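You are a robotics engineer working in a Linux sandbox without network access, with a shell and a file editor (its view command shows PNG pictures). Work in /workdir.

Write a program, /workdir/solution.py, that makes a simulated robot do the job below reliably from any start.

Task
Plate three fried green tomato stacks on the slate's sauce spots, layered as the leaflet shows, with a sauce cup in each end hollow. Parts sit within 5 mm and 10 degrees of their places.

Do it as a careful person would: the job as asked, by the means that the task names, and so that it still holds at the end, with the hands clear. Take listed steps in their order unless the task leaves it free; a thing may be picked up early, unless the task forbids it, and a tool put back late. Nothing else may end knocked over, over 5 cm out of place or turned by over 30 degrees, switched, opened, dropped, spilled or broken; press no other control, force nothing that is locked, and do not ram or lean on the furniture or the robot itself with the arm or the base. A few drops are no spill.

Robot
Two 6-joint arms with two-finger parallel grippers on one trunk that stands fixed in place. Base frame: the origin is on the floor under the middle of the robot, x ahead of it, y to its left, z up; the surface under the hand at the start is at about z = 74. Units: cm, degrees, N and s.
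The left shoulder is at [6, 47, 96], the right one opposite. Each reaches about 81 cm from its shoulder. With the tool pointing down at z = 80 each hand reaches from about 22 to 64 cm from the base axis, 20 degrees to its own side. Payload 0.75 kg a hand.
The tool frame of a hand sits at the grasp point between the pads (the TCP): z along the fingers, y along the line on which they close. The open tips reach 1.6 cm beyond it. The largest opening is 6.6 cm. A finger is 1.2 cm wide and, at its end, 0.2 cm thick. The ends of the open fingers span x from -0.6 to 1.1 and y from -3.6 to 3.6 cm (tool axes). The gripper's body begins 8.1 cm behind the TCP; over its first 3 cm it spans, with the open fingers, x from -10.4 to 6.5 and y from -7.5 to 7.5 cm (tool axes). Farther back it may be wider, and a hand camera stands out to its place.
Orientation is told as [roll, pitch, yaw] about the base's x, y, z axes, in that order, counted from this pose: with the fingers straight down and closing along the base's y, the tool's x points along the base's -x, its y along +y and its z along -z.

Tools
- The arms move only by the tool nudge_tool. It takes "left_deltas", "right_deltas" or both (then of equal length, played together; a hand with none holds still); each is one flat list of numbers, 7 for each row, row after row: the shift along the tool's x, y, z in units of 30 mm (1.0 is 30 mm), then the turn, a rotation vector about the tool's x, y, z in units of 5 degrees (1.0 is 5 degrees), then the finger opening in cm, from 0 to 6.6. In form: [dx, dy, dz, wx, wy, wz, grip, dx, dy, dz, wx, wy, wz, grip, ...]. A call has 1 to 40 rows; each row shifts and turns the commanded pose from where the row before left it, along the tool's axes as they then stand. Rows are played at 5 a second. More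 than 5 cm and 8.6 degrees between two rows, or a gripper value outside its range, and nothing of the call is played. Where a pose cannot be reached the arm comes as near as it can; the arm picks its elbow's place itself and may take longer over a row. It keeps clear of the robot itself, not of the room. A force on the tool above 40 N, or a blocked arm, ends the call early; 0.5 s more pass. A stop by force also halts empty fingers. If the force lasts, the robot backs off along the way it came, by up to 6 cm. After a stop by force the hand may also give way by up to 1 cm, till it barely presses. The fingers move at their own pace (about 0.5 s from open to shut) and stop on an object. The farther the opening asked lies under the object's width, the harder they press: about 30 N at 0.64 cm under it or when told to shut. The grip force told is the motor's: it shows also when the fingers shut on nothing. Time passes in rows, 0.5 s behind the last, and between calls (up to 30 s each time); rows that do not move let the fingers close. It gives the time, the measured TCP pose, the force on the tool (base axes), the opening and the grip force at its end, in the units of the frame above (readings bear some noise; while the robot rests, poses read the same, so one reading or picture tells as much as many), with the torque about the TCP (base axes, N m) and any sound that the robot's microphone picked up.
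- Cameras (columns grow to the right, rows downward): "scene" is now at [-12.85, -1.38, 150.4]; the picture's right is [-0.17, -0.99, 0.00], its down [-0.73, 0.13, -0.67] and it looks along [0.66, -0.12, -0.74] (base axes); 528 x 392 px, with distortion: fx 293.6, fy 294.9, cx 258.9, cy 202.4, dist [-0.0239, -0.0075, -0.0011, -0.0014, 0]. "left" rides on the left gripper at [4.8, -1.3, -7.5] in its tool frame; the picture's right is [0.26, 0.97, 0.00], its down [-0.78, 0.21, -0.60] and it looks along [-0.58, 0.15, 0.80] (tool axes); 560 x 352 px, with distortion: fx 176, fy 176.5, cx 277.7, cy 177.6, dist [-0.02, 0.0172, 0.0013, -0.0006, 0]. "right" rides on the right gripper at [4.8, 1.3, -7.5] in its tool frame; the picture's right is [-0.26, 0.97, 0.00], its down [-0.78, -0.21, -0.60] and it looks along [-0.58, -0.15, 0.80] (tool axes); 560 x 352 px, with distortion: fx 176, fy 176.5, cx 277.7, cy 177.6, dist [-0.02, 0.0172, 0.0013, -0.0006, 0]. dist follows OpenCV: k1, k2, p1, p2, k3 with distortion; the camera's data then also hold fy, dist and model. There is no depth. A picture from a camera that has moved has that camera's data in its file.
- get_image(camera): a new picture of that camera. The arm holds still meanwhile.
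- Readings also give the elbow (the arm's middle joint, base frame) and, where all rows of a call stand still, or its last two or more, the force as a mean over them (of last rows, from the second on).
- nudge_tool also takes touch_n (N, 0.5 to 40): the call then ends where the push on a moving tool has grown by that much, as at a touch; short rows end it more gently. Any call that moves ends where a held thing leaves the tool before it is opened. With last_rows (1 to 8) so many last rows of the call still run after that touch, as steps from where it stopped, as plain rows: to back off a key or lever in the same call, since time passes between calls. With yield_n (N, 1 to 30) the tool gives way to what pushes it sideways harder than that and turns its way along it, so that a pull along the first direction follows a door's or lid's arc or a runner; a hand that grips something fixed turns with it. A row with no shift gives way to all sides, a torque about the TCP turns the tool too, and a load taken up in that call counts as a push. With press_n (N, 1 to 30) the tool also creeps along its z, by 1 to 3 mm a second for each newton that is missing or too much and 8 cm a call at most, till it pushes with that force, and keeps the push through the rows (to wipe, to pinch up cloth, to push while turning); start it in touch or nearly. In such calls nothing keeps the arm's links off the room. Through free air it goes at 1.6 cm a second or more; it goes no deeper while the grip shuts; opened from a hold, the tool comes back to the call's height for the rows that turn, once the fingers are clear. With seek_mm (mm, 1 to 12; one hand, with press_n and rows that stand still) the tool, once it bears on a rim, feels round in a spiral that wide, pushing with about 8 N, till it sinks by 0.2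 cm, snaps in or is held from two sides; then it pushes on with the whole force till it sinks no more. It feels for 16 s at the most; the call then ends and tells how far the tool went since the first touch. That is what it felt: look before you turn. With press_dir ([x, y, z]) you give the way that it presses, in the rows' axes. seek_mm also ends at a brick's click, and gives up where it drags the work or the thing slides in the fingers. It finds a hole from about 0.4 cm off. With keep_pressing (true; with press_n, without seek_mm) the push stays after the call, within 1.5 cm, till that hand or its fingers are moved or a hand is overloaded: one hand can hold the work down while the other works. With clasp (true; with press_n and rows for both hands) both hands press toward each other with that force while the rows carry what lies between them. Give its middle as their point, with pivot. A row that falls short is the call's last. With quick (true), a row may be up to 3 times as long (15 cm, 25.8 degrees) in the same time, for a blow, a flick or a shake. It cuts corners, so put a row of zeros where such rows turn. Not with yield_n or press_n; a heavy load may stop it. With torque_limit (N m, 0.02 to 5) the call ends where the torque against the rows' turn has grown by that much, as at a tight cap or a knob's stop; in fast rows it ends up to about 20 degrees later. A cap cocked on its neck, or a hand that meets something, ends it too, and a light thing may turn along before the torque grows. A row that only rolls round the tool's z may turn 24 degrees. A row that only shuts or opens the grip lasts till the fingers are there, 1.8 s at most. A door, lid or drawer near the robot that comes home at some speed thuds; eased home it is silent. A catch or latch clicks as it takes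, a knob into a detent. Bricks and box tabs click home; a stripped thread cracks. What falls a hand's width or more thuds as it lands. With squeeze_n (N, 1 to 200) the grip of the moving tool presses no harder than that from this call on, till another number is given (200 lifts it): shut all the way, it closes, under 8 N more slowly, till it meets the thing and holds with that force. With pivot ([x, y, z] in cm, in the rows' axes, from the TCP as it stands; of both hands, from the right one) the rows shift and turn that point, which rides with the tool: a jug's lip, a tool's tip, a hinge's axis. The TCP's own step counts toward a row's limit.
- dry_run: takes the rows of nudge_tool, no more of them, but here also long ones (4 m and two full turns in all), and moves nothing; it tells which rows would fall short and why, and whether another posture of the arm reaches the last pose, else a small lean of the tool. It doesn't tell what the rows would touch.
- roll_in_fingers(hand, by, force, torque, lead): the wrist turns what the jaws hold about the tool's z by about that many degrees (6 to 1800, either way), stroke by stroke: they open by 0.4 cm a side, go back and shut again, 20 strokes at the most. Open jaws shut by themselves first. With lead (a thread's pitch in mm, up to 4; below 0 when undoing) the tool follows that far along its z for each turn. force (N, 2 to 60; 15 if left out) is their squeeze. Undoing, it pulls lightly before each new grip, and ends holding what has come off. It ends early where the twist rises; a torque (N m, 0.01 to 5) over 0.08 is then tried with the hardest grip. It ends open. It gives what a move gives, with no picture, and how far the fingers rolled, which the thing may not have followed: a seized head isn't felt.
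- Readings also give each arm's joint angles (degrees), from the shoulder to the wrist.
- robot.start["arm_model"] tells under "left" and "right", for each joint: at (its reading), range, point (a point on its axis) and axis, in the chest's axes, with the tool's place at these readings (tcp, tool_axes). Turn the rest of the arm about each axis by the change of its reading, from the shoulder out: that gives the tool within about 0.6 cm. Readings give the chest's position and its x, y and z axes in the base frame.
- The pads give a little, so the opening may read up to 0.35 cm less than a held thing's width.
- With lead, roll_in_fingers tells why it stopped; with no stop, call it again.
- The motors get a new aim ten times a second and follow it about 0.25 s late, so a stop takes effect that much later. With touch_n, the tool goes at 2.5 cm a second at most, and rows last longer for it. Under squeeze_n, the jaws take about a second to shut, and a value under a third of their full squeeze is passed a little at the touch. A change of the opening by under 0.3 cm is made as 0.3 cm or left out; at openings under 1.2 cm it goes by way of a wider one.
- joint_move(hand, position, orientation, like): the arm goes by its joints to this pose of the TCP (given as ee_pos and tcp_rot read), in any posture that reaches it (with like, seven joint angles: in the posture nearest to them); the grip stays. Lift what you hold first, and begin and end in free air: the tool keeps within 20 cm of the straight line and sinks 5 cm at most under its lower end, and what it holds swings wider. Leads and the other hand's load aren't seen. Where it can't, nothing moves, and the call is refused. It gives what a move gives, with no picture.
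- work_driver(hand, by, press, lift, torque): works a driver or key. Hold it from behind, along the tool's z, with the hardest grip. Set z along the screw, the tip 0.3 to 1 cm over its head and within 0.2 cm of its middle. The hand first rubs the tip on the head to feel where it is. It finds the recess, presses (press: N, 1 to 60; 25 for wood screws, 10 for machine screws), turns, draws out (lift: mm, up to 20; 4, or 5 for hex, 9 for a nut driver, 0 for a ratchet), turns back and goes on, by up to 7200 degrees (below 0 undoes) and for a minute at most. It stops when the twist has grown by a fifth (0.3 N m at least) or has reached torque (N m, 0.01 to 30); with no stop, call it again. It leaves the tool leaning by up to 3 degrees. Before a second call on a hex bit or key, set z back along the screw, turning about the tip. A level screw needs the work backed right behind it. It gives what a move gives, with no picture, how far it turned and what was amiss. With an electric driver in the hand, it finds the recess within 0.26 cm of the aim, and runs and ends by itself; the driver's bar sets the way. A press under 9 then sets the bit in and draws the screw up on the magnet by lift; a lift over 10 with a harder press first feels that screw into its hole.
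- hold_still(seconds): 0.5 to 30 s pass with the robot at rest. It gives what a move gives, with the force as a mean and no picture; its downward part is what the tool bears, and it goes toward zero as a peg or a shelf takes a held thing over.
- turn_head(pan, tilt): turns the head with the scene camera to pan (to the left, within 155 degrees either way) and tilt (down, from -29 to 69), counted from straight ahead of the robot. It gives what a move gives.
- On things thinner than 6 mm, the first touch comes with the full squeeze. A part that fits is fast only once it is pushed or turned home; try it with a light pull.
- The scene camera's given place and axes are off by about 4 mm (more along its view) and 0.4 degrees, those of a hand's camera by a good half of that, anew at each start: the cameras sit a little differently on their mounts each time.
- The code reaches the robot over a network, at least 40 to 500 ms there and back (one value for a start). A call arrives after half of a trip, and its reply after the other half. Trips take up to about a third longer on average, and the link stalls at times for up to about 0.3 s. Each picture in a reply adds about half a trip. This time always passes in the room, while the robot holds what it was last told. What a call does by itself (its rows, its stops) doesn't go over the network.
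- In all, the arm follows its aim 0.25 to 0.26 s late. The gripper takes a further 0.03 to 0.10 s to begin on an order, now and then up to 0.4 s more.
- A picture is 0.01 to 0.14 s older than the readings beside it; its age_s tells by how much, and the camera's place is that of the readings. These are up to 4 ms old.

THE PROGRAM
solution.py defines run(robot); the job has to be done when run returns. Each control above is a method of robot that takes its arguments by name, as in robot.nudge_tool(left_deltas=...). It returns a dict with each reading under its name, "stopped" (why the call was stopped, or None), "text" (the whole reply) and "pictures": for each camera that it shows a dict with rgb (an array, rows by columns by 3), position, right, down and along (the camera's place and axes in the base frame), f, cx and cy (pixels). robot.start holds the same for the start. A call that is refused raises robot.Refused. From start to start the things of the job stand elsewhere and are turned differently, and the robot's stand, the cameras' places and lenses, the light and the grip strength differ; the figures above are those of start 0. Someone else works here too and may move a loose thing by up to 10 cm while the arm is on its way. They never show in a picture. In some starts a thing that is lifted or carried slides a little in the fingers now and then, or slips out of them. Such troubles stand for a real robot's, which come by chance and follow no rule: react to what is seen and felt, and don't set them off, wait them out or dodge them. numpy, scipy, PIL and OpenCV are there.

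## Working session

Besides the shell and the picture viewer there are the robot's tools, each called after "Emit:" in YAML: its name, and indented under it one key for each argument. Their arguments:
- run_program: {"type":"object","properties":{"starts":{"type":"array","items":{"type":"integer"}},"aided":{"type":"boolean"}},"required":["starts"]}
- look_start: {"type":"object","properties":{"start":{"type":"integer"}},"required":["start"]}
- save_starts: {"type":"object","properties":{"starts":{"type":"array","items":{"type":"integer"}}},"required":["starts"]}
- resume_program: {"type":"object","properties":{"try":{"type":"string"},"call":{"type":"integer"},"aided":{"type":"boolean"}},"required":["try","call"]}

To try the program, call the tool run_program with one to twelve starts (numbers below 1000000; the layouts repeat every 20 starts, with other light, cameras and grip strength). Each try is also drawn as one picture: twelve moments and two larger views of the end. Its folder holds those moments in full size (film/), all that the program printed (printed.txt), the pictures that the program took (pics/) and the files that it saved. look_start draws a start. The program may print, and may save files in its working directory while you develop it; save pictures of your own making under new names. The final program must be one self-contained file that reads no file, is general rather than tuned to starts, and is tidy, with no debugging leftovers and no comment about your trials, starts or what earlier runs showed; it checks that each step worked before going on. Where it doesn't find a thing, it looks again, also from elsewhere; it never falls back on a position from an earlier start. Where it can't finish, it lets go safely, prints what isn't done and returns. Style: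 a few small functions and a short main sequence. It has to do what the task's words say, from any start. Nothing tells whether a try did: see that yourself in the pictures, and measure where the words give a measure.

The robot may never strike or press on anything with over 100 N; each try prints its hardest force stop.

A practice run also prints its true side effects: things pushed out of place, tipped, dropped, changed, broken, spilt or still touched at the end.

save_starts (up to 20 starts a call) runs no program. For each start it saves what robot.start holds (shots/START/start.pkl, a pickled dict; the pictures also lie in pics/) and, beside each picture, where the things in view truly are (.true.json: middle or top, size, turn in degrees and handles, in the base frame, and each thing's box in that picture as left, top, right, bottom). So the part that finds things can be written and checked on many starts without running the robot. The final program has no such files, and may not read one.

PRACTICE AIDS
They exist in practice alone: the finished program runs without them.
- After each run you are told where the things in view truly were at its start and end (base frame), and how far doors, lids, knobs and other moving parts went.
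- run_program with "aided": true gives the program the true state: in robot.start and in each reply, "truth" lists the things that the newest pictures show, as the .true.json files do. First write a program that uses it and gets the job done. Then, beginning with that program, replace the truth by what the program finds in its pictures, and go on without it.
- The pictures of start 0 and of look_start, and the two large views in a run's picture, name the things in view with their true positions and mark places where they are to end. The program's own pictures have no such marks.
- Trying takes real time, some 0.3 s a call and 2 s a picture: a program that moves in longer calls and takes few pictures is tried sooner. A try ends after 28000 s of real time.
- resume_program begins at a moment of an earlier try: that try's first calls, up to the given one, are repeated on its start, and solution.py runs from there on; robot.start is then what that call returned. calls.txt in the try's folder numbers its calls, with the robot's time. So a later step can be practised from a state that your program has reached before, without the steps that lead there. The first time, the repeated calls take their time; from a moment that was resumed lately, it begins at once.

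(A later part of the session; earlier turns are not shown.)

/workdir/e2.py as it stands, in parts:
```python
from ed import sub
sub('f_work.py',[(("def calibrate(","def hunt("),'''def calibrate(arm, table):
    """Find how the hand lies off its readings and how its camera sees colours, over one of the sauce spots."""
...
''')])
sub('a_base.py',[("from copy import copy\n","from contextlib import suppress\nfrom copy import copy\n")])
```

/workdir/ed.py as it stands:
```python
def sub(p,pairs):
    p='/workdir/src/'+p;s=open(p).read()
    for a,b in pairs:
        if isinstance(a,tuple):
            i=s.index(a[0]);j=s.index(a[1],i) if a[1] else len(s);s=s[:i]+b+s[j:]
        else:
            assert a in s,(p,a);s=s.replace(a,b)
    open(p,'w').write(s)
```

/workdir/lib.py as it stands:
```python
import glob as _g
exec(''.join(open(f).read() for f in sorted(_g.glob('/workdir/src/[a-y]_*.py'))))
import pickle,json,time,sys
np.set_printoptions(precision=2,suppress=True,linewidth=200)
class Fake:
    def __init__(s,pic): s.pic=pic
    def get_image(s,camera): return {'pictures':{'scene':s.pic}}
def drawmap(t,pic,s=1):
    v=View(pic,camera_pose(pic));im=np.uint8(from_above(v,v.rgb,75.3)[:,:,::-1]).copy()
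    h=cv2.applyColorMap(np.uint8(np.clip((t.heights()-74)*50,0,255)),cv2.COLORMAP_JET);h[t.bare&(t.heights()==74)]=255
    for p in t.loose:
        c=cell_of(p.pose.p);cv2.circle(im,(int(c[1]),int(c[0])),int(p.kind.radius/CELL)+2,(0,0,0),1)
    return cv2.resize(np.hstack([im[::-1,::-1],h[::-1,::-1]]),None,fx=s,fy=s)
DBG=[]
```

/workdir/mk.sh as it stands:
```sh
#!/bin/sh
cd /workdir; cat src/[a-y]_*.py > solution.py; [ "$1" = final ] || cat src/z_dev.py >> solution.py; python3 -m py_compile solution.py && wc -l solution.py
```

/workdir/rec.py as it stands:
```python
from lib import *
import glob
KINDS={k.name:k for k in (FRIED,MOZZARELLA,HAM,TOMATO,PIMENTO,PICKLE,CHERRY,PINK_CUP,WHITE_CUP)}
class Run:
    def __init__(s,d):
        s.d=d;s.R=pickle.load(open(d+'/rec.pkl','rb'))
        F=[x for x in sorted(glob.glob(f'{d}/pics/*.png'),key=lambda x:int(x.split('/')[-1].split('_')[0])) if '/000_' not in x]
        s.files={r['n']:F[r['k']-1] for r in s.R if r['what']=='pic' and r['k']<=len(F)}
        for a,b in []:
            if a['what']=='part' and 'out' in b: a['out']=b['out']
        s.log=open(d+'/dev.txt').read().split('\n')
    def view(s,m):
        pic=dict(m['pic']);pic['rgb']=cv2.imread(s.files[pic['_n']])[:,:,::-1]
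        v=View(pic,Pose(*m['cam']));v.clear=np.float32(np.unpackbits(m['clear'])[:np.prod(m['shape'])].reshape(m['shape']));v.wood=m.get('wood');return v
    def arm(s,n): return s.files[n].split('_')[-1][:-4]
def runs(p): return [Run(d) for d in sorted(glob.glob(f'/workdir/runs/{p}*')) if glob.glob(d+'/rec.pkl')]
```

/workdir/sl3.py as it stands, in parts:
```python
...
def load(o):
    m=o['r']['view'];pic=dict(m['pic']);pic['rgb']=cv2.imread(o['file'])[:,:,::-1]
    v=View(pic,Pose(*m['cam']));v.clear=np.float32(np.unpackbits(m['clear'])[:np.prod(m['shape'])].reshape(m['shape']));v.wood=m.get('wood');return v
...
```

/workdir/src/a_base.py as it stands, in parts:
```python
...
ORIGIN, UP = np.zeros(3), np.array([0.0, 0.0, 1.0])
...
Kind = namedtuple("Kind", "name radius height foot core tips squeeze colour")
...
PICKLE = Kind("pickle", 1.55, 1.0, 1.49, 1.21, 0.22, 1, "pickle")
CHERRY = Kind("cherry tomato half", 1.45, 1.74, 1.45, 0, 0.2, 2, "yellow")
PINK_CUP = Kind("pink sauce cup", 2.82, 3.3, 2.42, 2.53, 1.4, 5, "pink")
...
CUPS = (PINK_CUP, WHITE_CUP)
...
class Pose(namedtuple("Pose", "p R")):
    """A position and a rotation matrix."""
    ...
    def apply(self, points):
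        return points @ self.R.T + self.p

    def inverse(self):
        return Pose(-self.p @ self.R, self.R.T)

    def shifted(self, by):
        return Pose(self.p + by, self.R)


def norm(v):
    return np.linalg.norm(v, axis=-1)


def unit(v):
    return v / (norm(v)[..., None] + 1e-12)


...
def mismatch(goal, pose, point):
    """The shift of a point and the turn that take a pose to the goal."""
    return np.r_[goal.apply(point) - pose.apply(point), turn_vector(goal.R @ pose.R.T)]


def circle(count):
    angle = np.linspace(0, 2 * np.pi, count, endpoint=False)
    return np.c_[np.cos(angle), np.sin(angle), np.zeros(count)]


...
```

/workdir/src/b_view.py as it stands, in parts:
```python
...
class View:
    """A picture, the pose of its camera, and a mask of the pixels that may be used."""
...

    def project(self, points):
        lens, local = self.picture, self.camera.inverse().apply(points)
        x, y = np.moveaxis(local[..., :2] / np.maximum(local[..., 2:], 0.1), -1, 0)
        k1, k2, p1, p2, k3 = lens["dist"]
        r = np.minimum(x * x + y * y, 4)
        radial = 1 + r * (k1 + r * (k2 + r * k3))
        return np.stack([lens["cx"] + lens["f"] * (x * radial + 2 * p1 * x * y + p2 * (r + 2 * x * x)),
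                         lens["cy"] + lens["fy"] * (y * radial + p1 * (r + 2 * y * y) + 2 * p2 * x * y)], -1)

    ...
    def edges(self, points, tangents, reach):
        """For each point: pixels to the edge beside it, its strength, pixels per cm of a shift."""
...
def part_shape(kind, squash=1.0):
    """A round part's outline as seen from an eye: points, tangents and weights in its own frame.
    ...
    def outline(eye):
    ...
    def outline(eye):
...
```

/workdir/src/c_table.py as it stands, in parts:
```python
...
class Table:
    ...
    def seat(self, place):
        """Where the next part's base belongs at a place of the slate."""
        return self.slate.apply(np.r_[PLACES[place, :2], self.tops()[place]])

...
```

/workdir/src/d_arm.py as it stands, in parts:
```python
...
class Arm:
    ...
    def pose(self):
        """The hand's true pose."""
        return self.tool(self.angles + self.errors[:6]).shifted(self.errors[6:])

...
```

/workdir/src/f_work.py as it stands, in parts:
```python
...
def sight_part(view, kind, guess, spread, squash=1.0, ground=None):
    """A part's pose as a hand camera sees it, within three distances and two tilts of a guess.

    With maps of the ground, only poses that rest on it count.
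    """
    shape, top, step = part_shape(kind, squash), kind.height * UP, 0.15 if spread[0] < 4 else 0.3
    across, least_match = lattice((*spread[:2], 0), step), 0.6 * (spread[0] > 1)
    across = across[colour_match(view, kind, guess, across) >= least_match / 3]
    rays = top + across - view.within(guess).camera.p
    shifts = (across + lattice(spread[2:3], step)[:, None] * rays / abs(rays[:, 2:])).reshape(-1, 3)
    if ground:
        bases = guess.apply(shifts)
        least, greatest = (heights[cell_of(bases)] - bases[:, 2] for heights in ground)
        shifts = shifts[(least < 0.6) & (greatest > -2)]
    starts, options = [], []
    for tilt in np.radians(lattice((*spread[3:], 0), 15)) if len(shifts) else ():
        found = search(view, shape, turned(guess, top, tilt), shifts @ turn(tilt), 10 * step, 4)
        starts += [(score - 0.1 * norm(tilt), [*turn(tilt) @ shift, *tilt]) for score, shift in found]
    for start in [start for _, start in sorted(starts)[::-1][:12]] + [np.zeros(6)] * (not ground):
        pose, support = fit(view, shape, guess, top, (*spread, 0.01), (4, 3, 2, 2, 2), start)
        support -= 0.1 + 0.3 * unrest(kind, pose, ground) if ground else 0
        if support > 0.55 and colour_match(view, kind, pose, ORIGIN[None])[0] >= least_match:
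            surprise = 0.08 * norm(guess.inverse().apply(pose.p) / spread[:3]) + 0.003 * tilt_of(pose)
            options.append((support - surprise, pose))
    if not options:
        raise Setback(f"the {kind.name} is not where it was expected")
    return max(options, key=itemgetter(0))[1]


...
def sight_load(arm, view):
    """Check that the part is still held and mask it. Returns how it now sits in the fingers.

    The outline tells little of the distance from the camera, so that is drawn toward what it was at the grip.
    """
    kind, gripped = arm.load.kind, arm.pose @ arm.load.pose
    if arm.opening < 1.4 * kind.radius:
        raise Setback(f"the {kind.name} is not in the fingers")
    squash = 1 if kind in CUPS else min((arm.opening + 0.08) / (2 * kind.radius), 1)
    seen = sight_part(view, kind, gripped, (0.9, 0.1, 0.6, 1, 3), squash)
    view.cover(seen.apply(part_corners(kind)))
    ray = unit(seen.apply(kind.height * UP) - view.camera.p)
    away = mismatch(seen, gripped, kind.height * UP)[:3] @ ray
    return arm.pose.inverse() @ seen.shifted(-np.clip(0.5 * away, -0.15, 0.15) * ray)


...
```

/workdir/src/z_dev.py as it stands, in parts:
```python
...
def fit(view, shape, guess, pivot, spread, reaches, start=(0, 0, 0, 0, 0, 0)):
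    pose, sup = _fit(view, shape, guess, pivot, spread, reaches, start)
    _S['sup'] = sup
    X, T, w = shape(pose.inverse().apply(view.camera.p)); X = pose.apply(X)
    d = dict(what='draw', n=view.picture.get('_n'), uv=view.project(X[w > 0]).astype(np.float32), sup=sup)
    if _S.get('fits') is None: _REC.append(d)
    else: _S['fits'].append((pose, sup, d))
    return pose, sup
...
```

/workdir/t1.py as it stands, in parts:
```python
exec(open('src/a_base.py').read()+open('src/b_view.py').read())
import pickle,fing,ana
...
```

View /workdir/v/z.png

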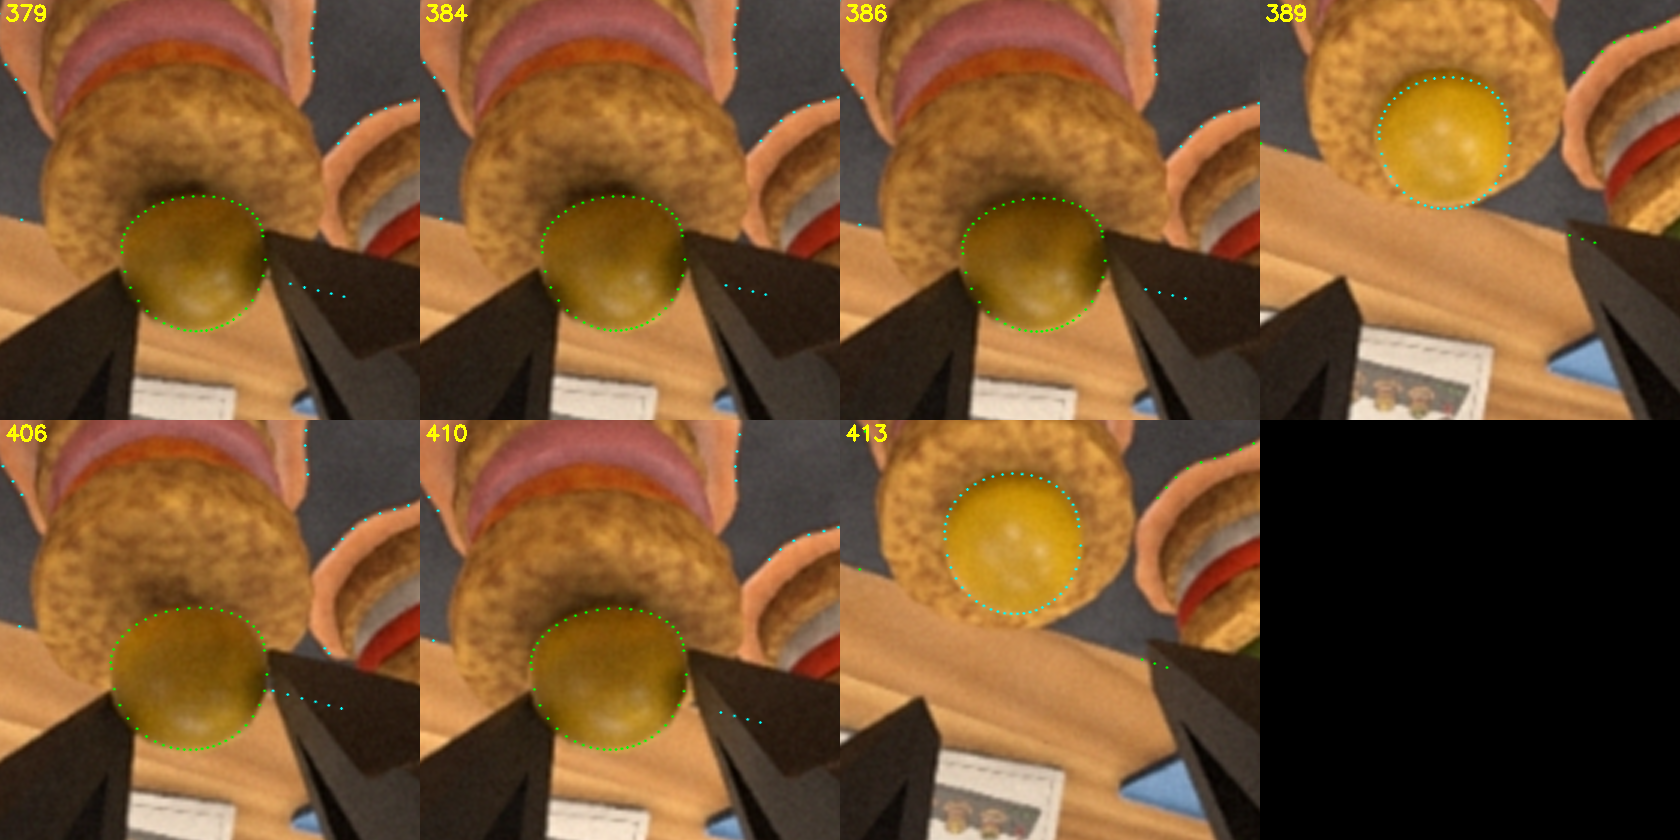

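```bash
cd /workdir; grep -l "CHECK cherry.*true [0-9]" runs/*/dev.txt | sed 's#runs/##; s#/dev.txt##' | tr '\n' ' '; echo; grep -h "CHECK cherry" runs/03[78]*/dev.txt runs/04[12]*/dev.txt | sed 's/^\[[0-9 ]*\] CHECK cherry 2//; s/ true *$//' | sort -k3,3n | paste - - | tr -s ' '; python3 - <<'E'
from rec import *
import glob
for d in sorted(glob.glob('runs/*/rec.pkl'))[::-1]:
    R=pickle.load(open(d,'rb'));T=[r['truth'] for r in R if r.get('truth')]
    if T: print(d,[t for t in T[-1] if 'cherry' in t['name'] or 'slate' in t['name']]);break
E
```

```text
012_start9 014_start0 014_start2 015_start10 015_start11 015_start12 015_start13 015_start14 015_start15 015_start3 015_start6 015_start7 016_start16 016_start17 016_start18 016_start19 016_start22 016_start4 
 r lean 0 w 2.81 held [-1.3 -0.5 -0.5] end [-0.9 -0.7 -0.6] err 1.2	 l lean 1 w 2.72 held [ 1.3 0.2 -0.6] end [ 0.9 -0.1 -0.1] err 0.9
 l lean 1 w 2.73 held [-0.7 1.3 0.3] end [-0.8 1. -0.2] err 1.3	 l lean 1 w 2.73 held [0.1 0.7 0.3] end [-0.4 0.6 0.3] err 0.8
 l lean 1 w 2.75 held [ 1.2 0.5 -1.2] end [ 1.1 0.5 -0.4] err 1.2	 l lean 1 w 2.77 held [ 0.6 -0.4 0.3] end [ 0.6 -0.5 0.1] err 0.8
 l lean 1 w 2.79 held [-0.2 0.7 1.6] end [-0. 0.6 -0.2] err 0.6	 r lean 1 w 2.84 held [0.8 0. 0.4] end [ 0.8 -0. -0.4] err 0.8
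 r lean 2 w 2.64 held [ 1.4 -0.3 1.2] end [ 2.2 -0.6 -0.6] err 2.3	 r lean 8 w 2.81 held [-0.3 -0.7 0.2] end [-0.3 -0.8 -0.1] err 0.8
 r lean 9 w 2.79 held [ 1.1 0.3 -0.2] end [0.7 0.4 0.3] err 0.8	 l lean 12 w 2.74 held [0.1 1.3 2. ] end [ 0.2 1.3 -1. ] err 1.4
 r lean 14 w 2.74 held [ 0.5 -0.3 1.8] end [ 0.3 -0.5 0.2] err 0.6	 r lean 14 w 2.83 held [ 0.8 -0.6 1.1] end [ 0.2 -0.6 0.1] err 0.6
 r lean 15 w 2.72 held [1. 0.1 1.8] end [ 1.7 -0. -0.1] err 1.7	 r lean 15 w 2.75 held [ 0.1 -0.2 -0.8] end [ 0.1 -0.2 -0. ] err 0.2
 r lean 15 w 2.78 held [ 0.8 -0.3 0.3] end [ 0.3 -0.1 -0.3] err 0.3	 r lean 15 w 2.83 held [ 1.4 -0.4 0.6] end [ 0.8 -0.3 0.1] err 0.9
 r lean 15 w 2.84 held [0.9 0.3 2.3] end [ 0.4 0.2 -0. ] err 0.4	 l lean 20 w 2.81 held [1.1 0.1 0.3] end [1.9 0.1 0.1] err 1.9
 r lean 20 w 2.72 held [-0.6 -0.7 1.1] end [-0.3 -0.9 -0.2] err 1.0	 r lean 20 w 2.76 held [-0.4 -0. 0.3] end [-0.8 -1.4 -0.4] err 1.7
 r lean 20 w 2.76 held [0.4 1.3 0.7] end [-0.3 2.3 0.1] err 2.3	 r lean 20 w 2.77 held [ 0.2 -0.1 1.2] end [ 0.4 -0. 0.1] err 0.4
 r lean 21 w 2.73 held [ 0.4 -1.1 0.7] end [ 1.7 -1.4 -0.5] err 2.2	 r lean 21 w 2.74 held [-0.2 0.7 2.8] end [-1. 0.8 0.3] err 1.3
 r lean 24 w 2.77 held [-0.2 -0.5 1.8] end [-0.6 -0.1 0.3] err 0.6	 r lean 25 w 2.67 held [ 0.5 -0.4 0.7] end [ 1.6 -0.4 -0.4] err 1.6
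 r lean 25 w 2.78 held [0.5 0. 1.7] end [-0. 0.2 0.2] err 0.2	 r lean 25 w 2.79 held [-1.2 0.4 1.7] end [-1.4 1.1 -0.1] err 1.8
 r lean 25 w 2.81 held [-0.3 0.9 -0.5] end [-0. 0.8 -0.4] err 0.8	 r lean 25 w 2.83 held [ 1.6 -0. 1.5] end [ 1.4 -0. 0.9] err 1.4
 l lean 26 w 2.67 held [-0.6 -0.1 2.3] end [ 1.4 0.5 -1.5] err 1.5	 r lean 26 w 2.53 held [-0.2 -0.3 2.5] end [ 2.3 -0.6 -0.3] err 2.3
 r lean 26 w 2.72 held [ 1.4 -0. 2.5] end [ 2.9 -0.1 0.2] err 2.9	 l lean 28 w 2.75 held [-0.2 -0.7 0.8] end [ 1.3 -0.5 -1.3] err 1.4
 l lean 29 w 2.69 held [-0.6 -0.6 0.9] end [ 3.5 -0.5 -1.1] err 3.6	 l lean 29 w 2.76 held [0.9 0.3 1.8] end [-0.9 0. 0.9] err 0.9
 l lean 29 w 2.82 held [-0.1 0.2 0.9] end [ 2. 0.2 -1.1] err 2.0	 r lean 29 w 2.74 held [ 0.5 -0.4 2. ] end [ 1.2 -0.9 0. ] err 1.5
 r lean 29 w 2.74 held [-0. 0.4 2.5] end [-0. 0.2 0.4] err 0.2	 r lean 29 w 2.74 held [0.7 0.3 1.3] end [ 1.6 0.7 -0.5] err 1.7
 r lean 30 w 2.68 held [-0.3 0.2 1.4] end [ 2.9 -0. -0.5] err 2.9	 r lean 30 w 2.69 held [-0.2 -0.7 -0.8] end [ 2.9 -1.7 -0.3] err 3.3
 r lean 30 w 2.74 held [-0. 0.3 0.6] end [ 2.5 -0.2 0. ] err 2.5	 r lean 30 w 2.76 held [-1.2 -0.3 1.7] end [ 1.3 -0.2 -0.3] err 1.3
 r lean 30 w 2.83 held [-0.8 0.1 1.3] end [-2.8 0.2 0. ] err 2.8	 r lean 31 w 2.52 held [-1. 0.5 1.7] end [1.5 0.2 0.7] err 1.6
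 r lean 31 w 2.68 held [-0.3 -0.5 0. ] end [-0.4 -0.7 0.9] err 0.8	
runs/016_start4/rec.pkl [{'name': 'slate platter', 'centre': [46.6, 10.8, 74.8], 'size': [44.0, 13.6, 1.6], 'yaw': -91.0, 'tilt': 0, 'foot_top_z': [74.0, 75.6]}, {'name': 'yellow cherry tomato half', 'centre': [46.6, 10.8, 81.4], 'size': [3.0, 3.0, 1.7], 'yaw': 153.0, 'tilt': 0, 'foot_top_z': [80.6, 82.3]}]
```

```bash
cd /workdir; cat > ch1.py <<'E'
from rec import *
from multiprocessing import Pool
def pairs(run):
    R=[r for r in run.R if r['what'] in('part','slate')]
    for a,b,c,d in zip(R,R[1:],R[2:],R[3:]):
        if [x['what'] for x in(a,b,c,d)]==['part','slate','slate','part'] and a['spread'][1]==.1 and 'out' in a and 'out' in d and d['spread'][1]==.9: yield a,b,c,d
def held(run,a,b,squash,pull=.5):
    kind=KINDS[a['kind']];view=run.view(a['view']);g=Pose(*a['pose'])
    seen=sight_part(view,kind,g,a['spread'],squash)
    ray=unit(seen.apply(kind.height*UP)-view.camera.p);away=mismatch(seen,g,kind.height*UP)[:3]@ray
    T=Pose(*b['out'])@Pose(*b['hand']).inverse()
    return [(T@seen.shifted(-np.clip(k*away,-.15,.15)*ray)).p for k in (0,.5)],away
def one(d):
    run=Run(d);out=[]
    for a,b,c,e in pairs(run):
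        kind=KINDS[a['kind']]
        if kind in CUPS: continue
        R=Pose(*b['out']).R;y=unit(R[:,1]*[1,1,0]);B=np.array([np.cross(y,UP),y,UP])*10
        lean=np.degrees(np.arcsin(R[:,2]@B[0]/10));sq=a['a'][0];row=[lean,sq]
        try:
            for s in (sq,1):
                h,away=held(run,a,b,s);row+=[(B@(e['out'][0]-x))[0] for x in h]+[away*10]
            out.append((kind.name,row))
        except Setback:pass
    return out
if __name__=='__main__':
  cv2.setNumThreads(1)
  D=[d for p in ('037','038','041','042') for d in sorted(glob.glob(f'runs/{p}*'))]
  with Pool() as P: O=sum(P.map(one,D),[])
  pickle.dump(O,open('ch1.pkl','wb'))
  for k in KINDS:
    X=np.array([r for n,r in O if n==k and abs(r[0])>17])
    if len(X):print(k[:8],len(X),'sq',X[:,1].mean().round(3),X[:,1].std().round(3),'mean',X[:,2:].mean(0),'sd',X[:,2:].std(0),'corr',np.corrcoef(X[:,1],X[:,[2,5]].T)[0,1:])
E
export OMP_NUM_THREADS=1 OPENBLAS_NUM_THREADS=1; time python3 ch1.py
```

```text
fried to 60 sq 0.973 0.018 mean [-0.77 -0.73  0.15 -1.48 -1.09  1.07] sd [0.69 0.62 0.83 0.79 0.63 1.03] corr [-0.51  0.08]
mozzarel 34 sq 0.985 0.012 mean [-1.19 -0.77  1.24 -1.63 -1.02  1.89] sd [0.76 0.59 0.76 0.95 0.66 1.03] corr [-0.03  0.38]
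ham 27 sq 0.992 0.008 mean [-0.73 -0.78 -0.13 -0.95 -0.89  0.16] sd [0.55 0.49 0.54 0.5  0.44 0.65] corr [-0.42  0.03]
red toma 32 sq 0.908 0.042 mean [-0.38 -0.23  0.71 -1.64 -1.06  2.87] sd [0.41 0.43 1.02 1.44 1.   1.72] corr [-0.22  0.2 ]
pimento  26 sq 0.994 0.006 mean [-0.22 -0.4  -0.45 -0.4  -0.49 -0.23] sd [0.35 0.29 0.68 0.44 0.3  0.78] corr [0.23 0.63]
pickle 14 sq 0.968 0.026 mean [-1.58 -1.02  1.43 -1.93 -1.21  1.94] sd [0.59 0.51 0.44 1.14 0.77 1.19] corr [0.13 0.29]
cherry t 30 sq 0.97 0.024 mean [ 0.51  0.82  0.83 -0.21  0.39  1.69] sd [1.51 1.43 1.63 1.22 1.21 1.8 ] corr [-0.49 -0.2 ]
real	0m37.456s
user	1m5.263s
sys	0m7.141s
```

```bash
cd /workdir; cat > ch2.py <<'E'
from ch1 import *
S=[]
for d in [d for p in ('037','038','041','042') for d in sorted(glob.glob(f'runs/{p}*'))]:
    run=Run(d)
    for q in pairs(run):
        if q[0]['kind']==CHERRY.name: S.append((d,{x['view']['pic']['_n']:run.files[x['view']['pic']['_n']] for x in q},q))
pickle.dump(S,open('chset.pkl','wb'));print(len(S))
E
python3 ch2.py; cat > ch3.py <<'E'
from rec import *
S=pickle.load(open('chset.pkl','rb'))
class R_(Run):
    def __init__(s,f):s.files=f
def frame(b):
    R=Pose(*b['out']).R;y=unit(R[:,1]*[1,1,0]);B=np.array([np.cross(y,UP),y,UP])*10
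    return B,np.degrees(np.arcsin(R[:,2]@B[0]/10))
def tile(v,pose,sq=1,z=4,h=34,shape=None):
    X,T,w=(shape or part_shape(CHERRY,sq))(pose.inverse().apply(v.camera.p));U=v.project(pose.apply(X));c=np.int32(U.mean(0))
    im=np.uint8(255*(v.rgb[c[1]-h:c[1]+h,c[0]-h:c[0]+h,::-1]/255)**.75);im=cv2.resize(im,None,fx=z,fy=z,interpolation=cv2.INTER_CUBIC)
    for u in U[::2]-c+h:cv2.circle(im,tuple(np.int32(((u+.5)*z-.5)*16)),18,(255,0,0),-1,cv2.LINE_AA,4)
    return im
if __name__=='__main__':
    ims=[]
    for d,f,(a,b,c,e) in S:
        B,lean=frame(b)
        if abs(lean)<25.5:continue
        run=R_(f);T=Pose(*b['out'])@Pose(*b['hand']).inverse();dx=(B@(e['out'][0]-(T@Pose(*a['out'])).p))[0]
        if abs(dx)<1.7:continue
        im=np.vstack([tile(run.view(a['view']),Pose(*a['out']),a['a'][0]),tile(run.view(e['view']),Pose(*e['out']))])
        cv2.putText(im,f"{d[-3:]} {dx:.1f} sq{a['a'][0]:.2f}",(3,16),0,.55,(255,255,255),2);ims.append(im)
    ims=ims[:12]
    while len(ims)%6:ims.append(ims[0]*0)
    cv2.imwrite('v/z.png',np.vstack([np.hstack(ims[k:k+6]) for k in range(0,len(ims),6)]))
E
python3 ch3.py
```

```text
49
```

View /workdir/v/z.png

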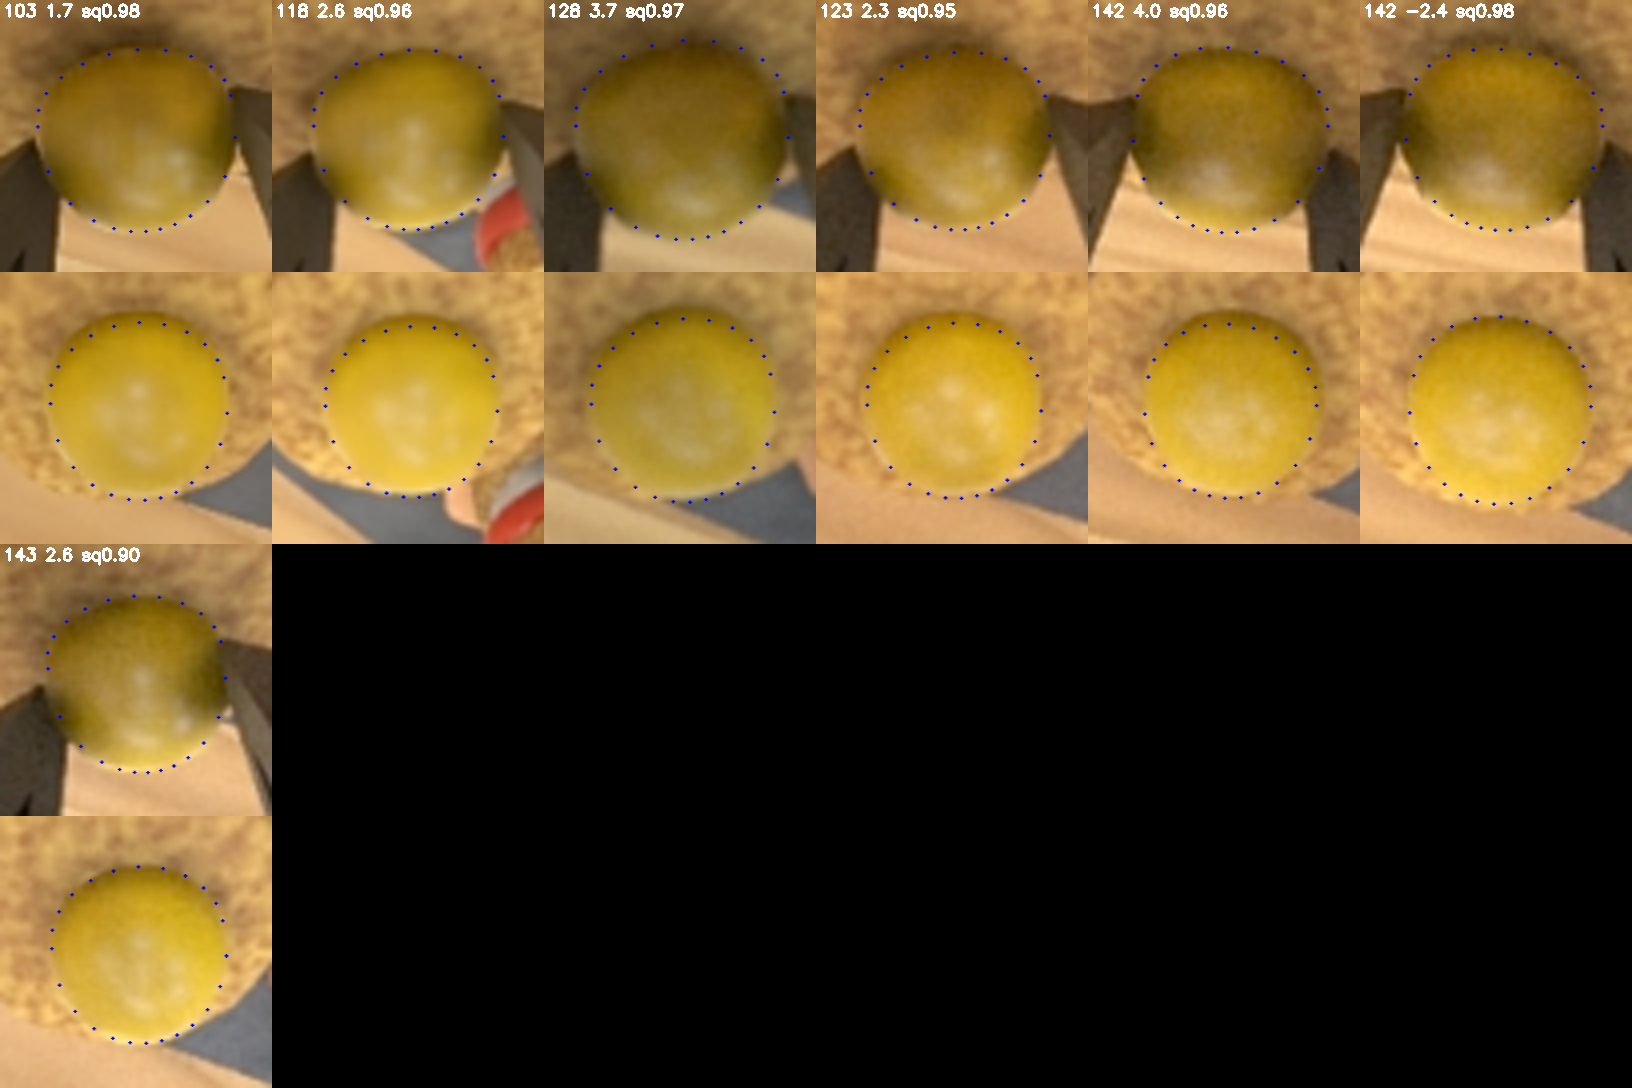

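```bash
cd /workdir; cat > ch4.py <<'E'
from ch3 import *
def alt(v,wl,wc):
    if wc==0:return v
    u=copy(v);u.slopes={};rgb=cv2.GaussianBlur(v.rgb,(0,0),.01);ch=rgb/(rgb.sum(-1,keepdims=True)+30)
    u.lab=np.dstack([wl*v.lab[...,0],wc*ch]).astype(np.float32);return u
def ev(wl,wc,usesq,pull=.5,show=False):
    X=[];ims=[]
    for d,f,(a,b,c,e) in S:
        B,lean=frame(b);run=R_(f);T=Pose(*b['out'])@Pose(*b['hand']).inverse()
        try:
            v=run.view(a['view']);g=Pose(*a['pose']);sq=a['a'][0] if usesq else 1
            seen=sight_part(alt(v,wl,wc),CHERRY,g,a['spread'],sq);ray=unit(seen.apply(CHERRY.height*UP)-v.camera.p);away=mismatch(seen,g,CHERRY.height*UP)[:3]@ray
            h=(T@seen.shifted(-np.clip(pull*away,-.15,.15)*ray)).p
            v2=run.view(e['view']);end=sight_part(alt(v2,wl,wc),CHERRY,Pose(*e['pose']),e['spread'])
        except Setback: print('fail',d);continue
        X.append([lean,*(B@(end.p-h))[:2],(end.p-e['pose'][0])[2]*10,away*10])
        if show and abs(lean)>27.5:
            im=np.vstack([tile(v,seen,sq,3),tile(v2,end,1,3)]);cv2.putText(im,f"{d[-3:]} {X[-1][1]:.1f}",(3,16),0,.55,(255,255,255),2);ims.append(im)
    X=np.array(X);m=abs(X[:,0])>22
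    print(wl,wc,usesq,'hi',X[m,1:].mean(0),X[m,1:].std(0),abs(X[m,1]).max().round(1),'lo',X[~m,1:].mean(0),X[~m,1:].std(0))
    if show:
        ims=ims[:16]
        while len(ims)%8:ims.append(ims[0]*0)
        cv2.imwrite('v/z.png',np.vstack([np.hstack(ims[k:k+8]) for k in range(0,len(ims),8)]))
if __name__=='__main__':
  for wl,wc in((1,0),(0,200),(.2,200),(.4,200),(.2,400)):
    for u in(1,0):ev(wl,wc,u,show=(wl,wc,u)==(.2,200,0))
E
python3 ch4.py
```

```text
1 0 1 hi [ 1.04 -0.04 -0.13  0.72] [1.51 0.36 0.67 1.72] 3.9 lo [-0.05 -0.1  -0.13  0.44] [0.5  0.36 0.32 1.16]
1 0 0 hi [ 0.57 -0.01 -0.13  1.63] [1.28 0.32 0.67 1.96] 3.5 lo [-0.23 -0.1  -0.13  0.98] [0.47 0.36 0.32 1.19]
0 200 1 hi [ 0.22 -0.06 -1.36  1.95] [1.1  0.31 0.31 1.52] 3.1 lo [-0.13 -0.19 -1.62  1.81] [0.34 0.38 0.3  0.94]
0 200 0 hi [-0.16 -0.04 -1.36  2.48] [0.73 0.35 0.31 1.96] 1.9 lo [-0.3  -0.21 -1.62  2.34] [0.33 0.39 0.3  1.06]
0.2 200 1 hi [ 0.22 -0.06 -1.34  1.92] [1.08 0.32 0.32 1.55] 3.0 lo [-0.1  -0.19 -1.61  1.73] [0.33 0.38 0.29 0.91]
0.2 200 0 hi [-0.17 -0.03 -1.34  2.48] [0.73 0.33 0.32 1.92] 1.9 lo [-0.28 -0.21 -1.61  2.29] [0.32 0.39 0.29 1.03]
0.4 200 1 hi [ 0.21 -0.04 -1.27  1.88] [1.08 0.33 0.33 1.58] 2.9 lo [-0.11 -0.19 -1.57  1.61] [0.35 0.37 0.28 0.86]
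0.4 200 0 hi [-0.19  0.   -1.27  2.43] [0.75 0.34 0.33 1.95] 2.1 lo [-0.25 -0.2  -1.57  2.1 ] [0.29 0.38 0.28 1.01]
0.2 400 1 hi [ 0.34 -0.02 -1.45  1.81] [1.09 0.36 0.42 1.57] 3.1 lo [-0.09 -0.19 -1.73  1.75] [0.35 0.37 0.28 0.98]
0.2 400 0 hi [-0.11 -0.02 -1.45  2.44] [0.73 0.37 0.42 2.  ] 1.9 lo [-0.26 -0.21 -1.73  2.18] [0.33 0.37 0.28 1.12]
```

View /workdir/v/z.png

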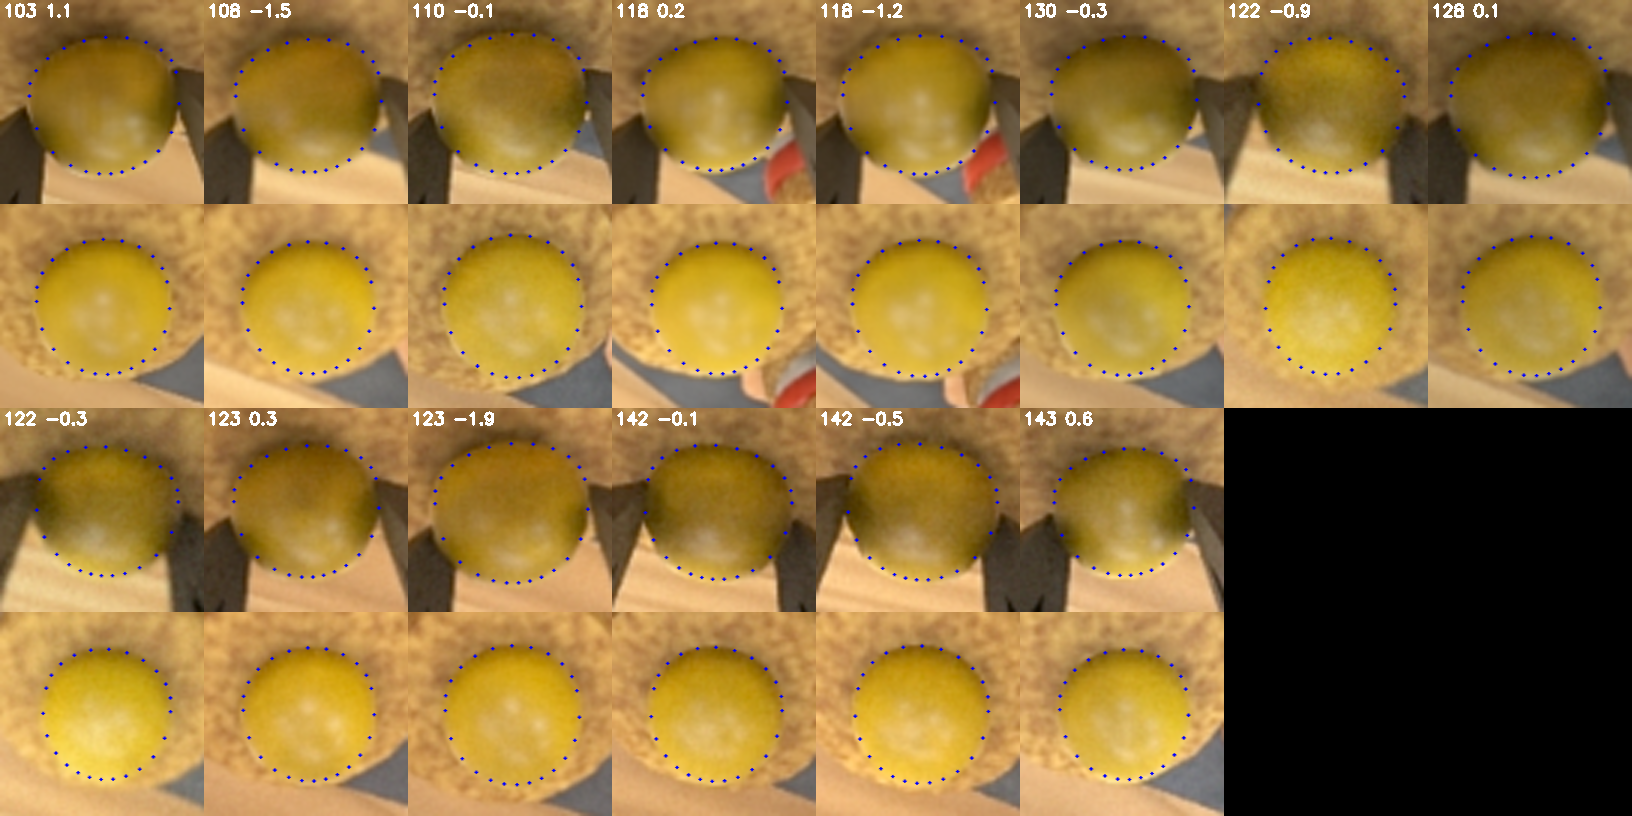

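```bash
cd /workdir; cat > ch5.py <<'E'
from ch4 import *
import lib
TRUE={122:(-2,-1),123:(-3,-3),134:(-2,-1),135:(0,-1),136:(-2,-1),137:(0,0),138:(0,2),139:(-1,-1),140:(0,0),141:(-1,-1),142:(-1,0),143:(0,1)}
last={d:k for k,(d,_,_) in enumerate(S)}
V=[(R_(f).view(q[3]['view']),R_(f).view(q[0]['view'])) for d,f,q in S]
def ev2(r,h,ft,wc=200,wl=.2):
    K=lib.CHERRY=Kind('c',r,h,ft,0,.2,2,'yellow');X=[];E=[]
    for k,(d,f,(a,b,c,e)) in enumerate(S):
        B,lean=frame(b);v2,v=V[k];u=alt(v2,wl,wc);seat=Pose(*e['pose'])
        end=sight_part(u,K,seat,e['spread']);free,sup=fit(u,part_shape(K),end,h*UP,(1,1,1,.01,.01,.01),(2,2,2))
        P,T,w=part_shape(K)(free.inverse().apply(u.camera.p));miss,st,_=u.edges(free.apply(P),T@free.R.T,2)
        g=Pose(*a['pose']);seen=sight_part(alt(v,wl,wc),K,g,a['spread'],1);T=Pose(*b['out'])@Pose(*b['hand']).inverse()
        X.append([lean,(free.p-seat.p)[2]*10,np.sqrt((st*miss**2).sum()/st.sum()),(B@(end.p-(T@seen).p))[0]])
        n=int(d[-3:])
        if '042' in d and last[d]==k:E.append((B[:2,:2]/10)@((end.p-seat.p)[:2]*10-TRUE[n]))
    X=np.array(X);m=abs(X[:,0])>22;print(r,h,ft,wc,'hi',X[m,1:].mean(0),X[m,1:].std(0),'lo',X[~m,1:].mean(0),X[~m,1:].std(0),'vs true',np.mean(E,0),np.std(E,0))
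ev2(1.45,1.74,1.45,0)
for r,h,ft in[(1.45,1.74,1.45),(1.42,1.74,1.42),(1.42,1.65,1.42),(1.42,1.65,1.46),(1.4,1.7,1.45),(1.43,1.58,1.46),(1.39,1.65,1.45)]:ev2(r,h,ft)
E
python3 ch5.py
```

```text
1.45 1.74 1.45 0 hi [-0.36  0.69 -0.01] [1.45 0.12 1.31] lo [-0.35  0.56 -0.55] [0.93 0.12 0.41] vs true [ 1.42 -0.16] [0.97 0.54]
1.45 1.74 1.45 200 hi [-2.82  0.38 -0.99] [0.73 0.11 0.63] lo [-3.82  0.27 -0.96] [0.72 0.06 0.34] vs true [ 1.71 -0.13] [0.5 0.5]
1.42 1.74 1.42 200 hi [-1.52  0.36 -0.77] [0.64 0.1  0.66] lo [-2.01  0.28 -0.69] [0.61 0.05 0.35] vs true [ 1.07 -0.06] [0.43 0.42]
1.42 1.65 1.42 200 hi [0.02 0.4  0.3 ] [0.57 0.08 0.69] lo [-0.56  0.28 -0.08] [0.6  0.08 0.53] vs true [ 0.77 -0.03] [0.37 0.39]
1.42 1.65 1.46 200 hi [-0.94  0.45  0.39] [0.61 0.09 0.76] lo [-1.95  0.29 -0.15] [0.73 0.1  0.51] vs true [ 1.49 -0.08] [0.39 0.47]
1.4 1.7 1.45 200 hi [-1.22  0.41 -0.31] [0.61 0.09 0.75] lo [-1.91  0.28 -0.55] [0.65 0.08 0.36] vs true [ 1.4  -0.08] [0.41 0.46]
1.43 1.58 1.46 200 hi [0.06 0.51 1.46] [0.61 0.08 0.77] lo [-1.1   0.32  0.36] [0.75 0.12 0.74] vs true [ 1.33 -0.08] [0.36 0.45]
1.39 1.65 1.45 200 hi [-0.13  0.45  0.31] [0.56 0.08 0.75] lo [-0.84  0.3  -0.15] [0.65 0.09 0.43] vs true [ 1.19 -0.06] [0.37 0.45]
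```

```bash
cd /workdir; sed -i '/^ev2(1.45,1.74,1.45,0)/d; s/^for r,h,ft in.*/for r,h,ft in eval(sys.argv[1]):ev2(r,h,ft)/' ch5.py; python3 ch5.py "[(1.42,1.7,1.39),(1.43,1.7,1.38),(1.42,1.68,1.38),(1.44,1.7,1.37),(1.41,1.72,1.38),(1.43,1.68,1.39)]"
```

```text
1.42 1.7 1.39 200 hi [-0.04  0.37 -0.3 ] [0.55 0.09 0.6 ] lo [-0.35  0.31 -0.26] [0.55 0.05 0.37] vs true [0.36 0.  ] [0.37 0.36]
1.43 1.7 1.38 200 hi [ 0.03  0.39 -0.24] [0.55 0.09 0.54] lo [-0.29  0.34 -0.25] [0.55 0.05 0.41] vs true [0.22 0.01] [0.37 0.35]
1.42 1.68 1.38 200 hi [0.55 0.38 0.07] [0.51 0.08 0.68] lo [ 0.31  0.32 -0.09] [0.53 0.05 0.39] vs true [0.11 0.02] [0.36 0.34]
1.44 1.7 1.37 200 hi [ 0.11  0.43 -0.21] [0.53 0.09 0.52] lo [-0.22  0.38 -0.2 ] [0.54 0.05 0.41] vs true [0.08 0.02] [0.37 0.35]
1.41 1.72 1.38 200 hi [ 0.06  0.37 -0.56] [0.57 0.1  0.53] lo [-0.08  0.31 -0.31] [0.53 0.04 0.38] vs true [0.21 0.02] [0.37 0.35]
1.43 1.68 1.39 200 hi [ 0.11  0.39 -0.04] [0.54 0.08 0.59] lo [-0.28  0.32 -0.17] [0.56 0.06 0.4 ] vs true [0.34 0.  ] [0.36 0.36]
```

```bash
cd /workdir; cat > e1.py <<'E'
from ed import sub
sub('a_base.py',[('"cherry tomato half", 1.45, 1.74, 1.45','"cherry tomato half", 1.43, 1.69, 1.38')])
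sub('b_view.py',[("    def project(self, points):",'''    def unshaded(self):
        """The same view, with edges that go by hue far more than by brightness."""
        view, hue = copy(self), self.rgb / (self.rgb.sum(-1, keepdims=True) + 30)
        view.lab, view.slopes = np.dstack([0.2 * self.lab[..., 0], 200 * hue]), {}
        return view

    def project(self, points):''')])
sub('f_work.py',[('''    """
    shape, top, step = part_shape(kind, squash)''','''    """
    view = view.unshaded() if kind is CHERRY else view  # The shade on a dome would pass for its outline.
    shape, top, step = part_shape(kind, squash)'''),("squash = 1 if kind in CUPS else","squash = 1 if kind in (CHERRY, *CUPS) else")])
E
python3 e1.py; cat > ch6.py <<'E'
from rec import *
import lib
f0=lib.fit
def f(*a,**k):
    r=f0(*a,**k);SUP.append(r);return r
lib.fit=f
X={}
for p in ('037','038','041','042'):
  for run in runs(p):
    for r in run.R:
        if r['what']!='part' or r['kind']!=CHERRY.name:continue
        SUP=[];v=run.view(r['view']);g=Pose(*r['pose']);k={x:tuple(y) for x,y in r['k'].items()}
        try:o=sight_part(v,CHERRY,g,r['spread'],1,**k)
        except Setback:o=None
        if (o is None)!=('out' not in r):print('differs',run.d[-12:],r['view']['pic']['_n'],r['spread'],o and o.p,np.round([s for _,s in SUP],2));continue
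        if o:
            ray=unit(o.p-v.camera.p);d=(o.p-r['out'][0])*10;typ='held' if r['spread'][1]==.1 else 'hunt' if k else 'stack' if g.p[2]>78 else 'far' if r['spread'][0]>1 else 'near'
            X.setdefault(typ,[]).append([d@ray,norm(d-d@ray*ray),[s for q,s in SUP if q is o][0]])
for k,x in X.items():x=np.array(x);print(k,len(x),x.mean(0),x.std(0),x.min(0),x.max(0))
E
python3 ch6.py
```

```text
far 57 [-2.61  0.56  1.  ] [1.1  0.13 0.03] [-5.94  0.33  0.75] [-0.18  0.9   1.  ]
near 57 [-1.65  0.61  0.99] [1.04 0.17 0.04] [-4.25  0.3   0.69] [0.82 1.47 1.  ]
held 213 [-0.64  0.31  0.92] [1.32 0.21 0.06] [-3.83  0.04  0.73] [4.07 1.39 1.  ]
stack 57 [-1.41  1.11  0.96] [1.59 0.48 0.06] [-6.74  0.21  0.77] [0.34 2.16 1.  ]
hunt 1 [-7.96  0.52  0.99] [0. 0. 0.] [-7.96  0.52  0.99] [-7.96  0.52  0.99]
```

```bash
cd /workdir; cat > ch7.py <<'E'
from rec import *
import lib
X={}
U=View.unshaded
for p in ('037','038','041','042'):
  for run in runs(p):
    floor=None
    for r in run.R:
        if r['what']!='part' or r['k'] or 'out' not in r:continue
        g=Pose(*r['pose'])
        if r['spread'][0]==2.5: floor=g.p[2]
        if r['spread'][:3]!=(.9,.9,.3) or floor>74.5:continue
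        key=r['kind'][:6]+(' tray' if floor>74.1 else ' wood');row=[(r['out'][0][2]-floor)*10]
        if r['kind']==CHERRY.name:
            v=run.view(r['view'])
            for f in (U,lambda s:s):
                View.unshaded=f;row.append((sight_part(v,CHERRY,g,(.9,.9,.6,1.5,1.5)).p[2]-floor)*10)
        X.setdefault(key,[]).append(row)
for k,x in sorted(X.items()):x=np.array(x);print(k,len(x),x.mean(0),x.std(0))
E
python3 ch7.py
```

```text
cherry tray 2 [-2.96  1.49  0.87] [0.58 0.5  0.67]
cherry wood 55 [-0.93  0.3   2.32] [1.76 2.   1.61]
fried  tray 270 [-0.97] [0.89]
fried  wood 20 [-1.29] [0.66]
ham tray 45 [-1.] [0.65]
ham wood 10 [-1.29] [0.63]
mozzar tray 90 [-0.8] [0.87]
mozzar wood 39 [-1.15] [0.86]
pickle tray 50 [-0.05] [0.93]
pickle wood 78 [-0.5] [1.11]
piment tray 45 [-0.8] [0.7]
piment wood 11 [-0.54] [0.85]
pink s tray 45 [-0.87] [0.69]
pink s wood 5 [-0.66] [0.44]
red to tray 92 [-1.42] [0.72]
red to wood 31 [-0.95] [0.82]
white  tray 46 [-0.99] [0.79]
white  wood 32 [-1.05] [0.7]
```

```bash
cd /workdir; cat > e1.py <<'E'
from ed import sub
sub('a_base.py',[('1.43, 1.69, 1.38, 0, 0.2,','1.43, 1.69, 1.38, 0, 0.12,')])
sub('f_work.py',[("    The outline tells little of the distance from the camera, so that is drawn toward what it was at the grip.\n","    A slice's outline tells little of its distance from the camera, so that is drawn toward what it was at the grip.\n"),
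("    away = mismatch(seen, gripped, kind.height * UP)[:3] @ ray\n","    away = 0 if kind is CHERRY else mismatch(seen, gripped, kind.height * UP)[:3] @ ray\n")])
E
python3 e1.py; ./mk.sh; awk 'length>120' src/[a-y]_*.py | wc -l; python3 -c "import solution"; rm -f dev.txt; grep -n "CHERRY" src/[a-y]*.py | cut -c1-150
```

```text
1363 solution.py
0
src/a_base.py:34:CHERRY = Kind("cherry tomato half", 1.43, 1.69, 1.38, 0, 0.12, 2, "yellow")
src/a_base.py:47:    {1: PICKLE, 2: CHERRY, 3: PICKLE},
src/b_view.py:130:        rounding = kind.radius if kind is CHERRY else 0
src/f_work.py:58:    view = view.unshaded() if kind is CHERRY else view  # The shade on a dome would pass for its outline.
src/f_work.py:103:    squash = 1 if kind in (CHERRY, *CUPS) else min((arm.opening + 0.08) / (2 * kind.radius), 1)
src/f_work.py:107:    away = 0 if kind is CHERRY else mismatch(seen, gripped, kind.height * UP)[:3] @ ray
src/f_work.py:146:    low, high, tilt = near.min() - 0.5, near.max() + 1.8, 1 if kind is CHERRY else 45
```

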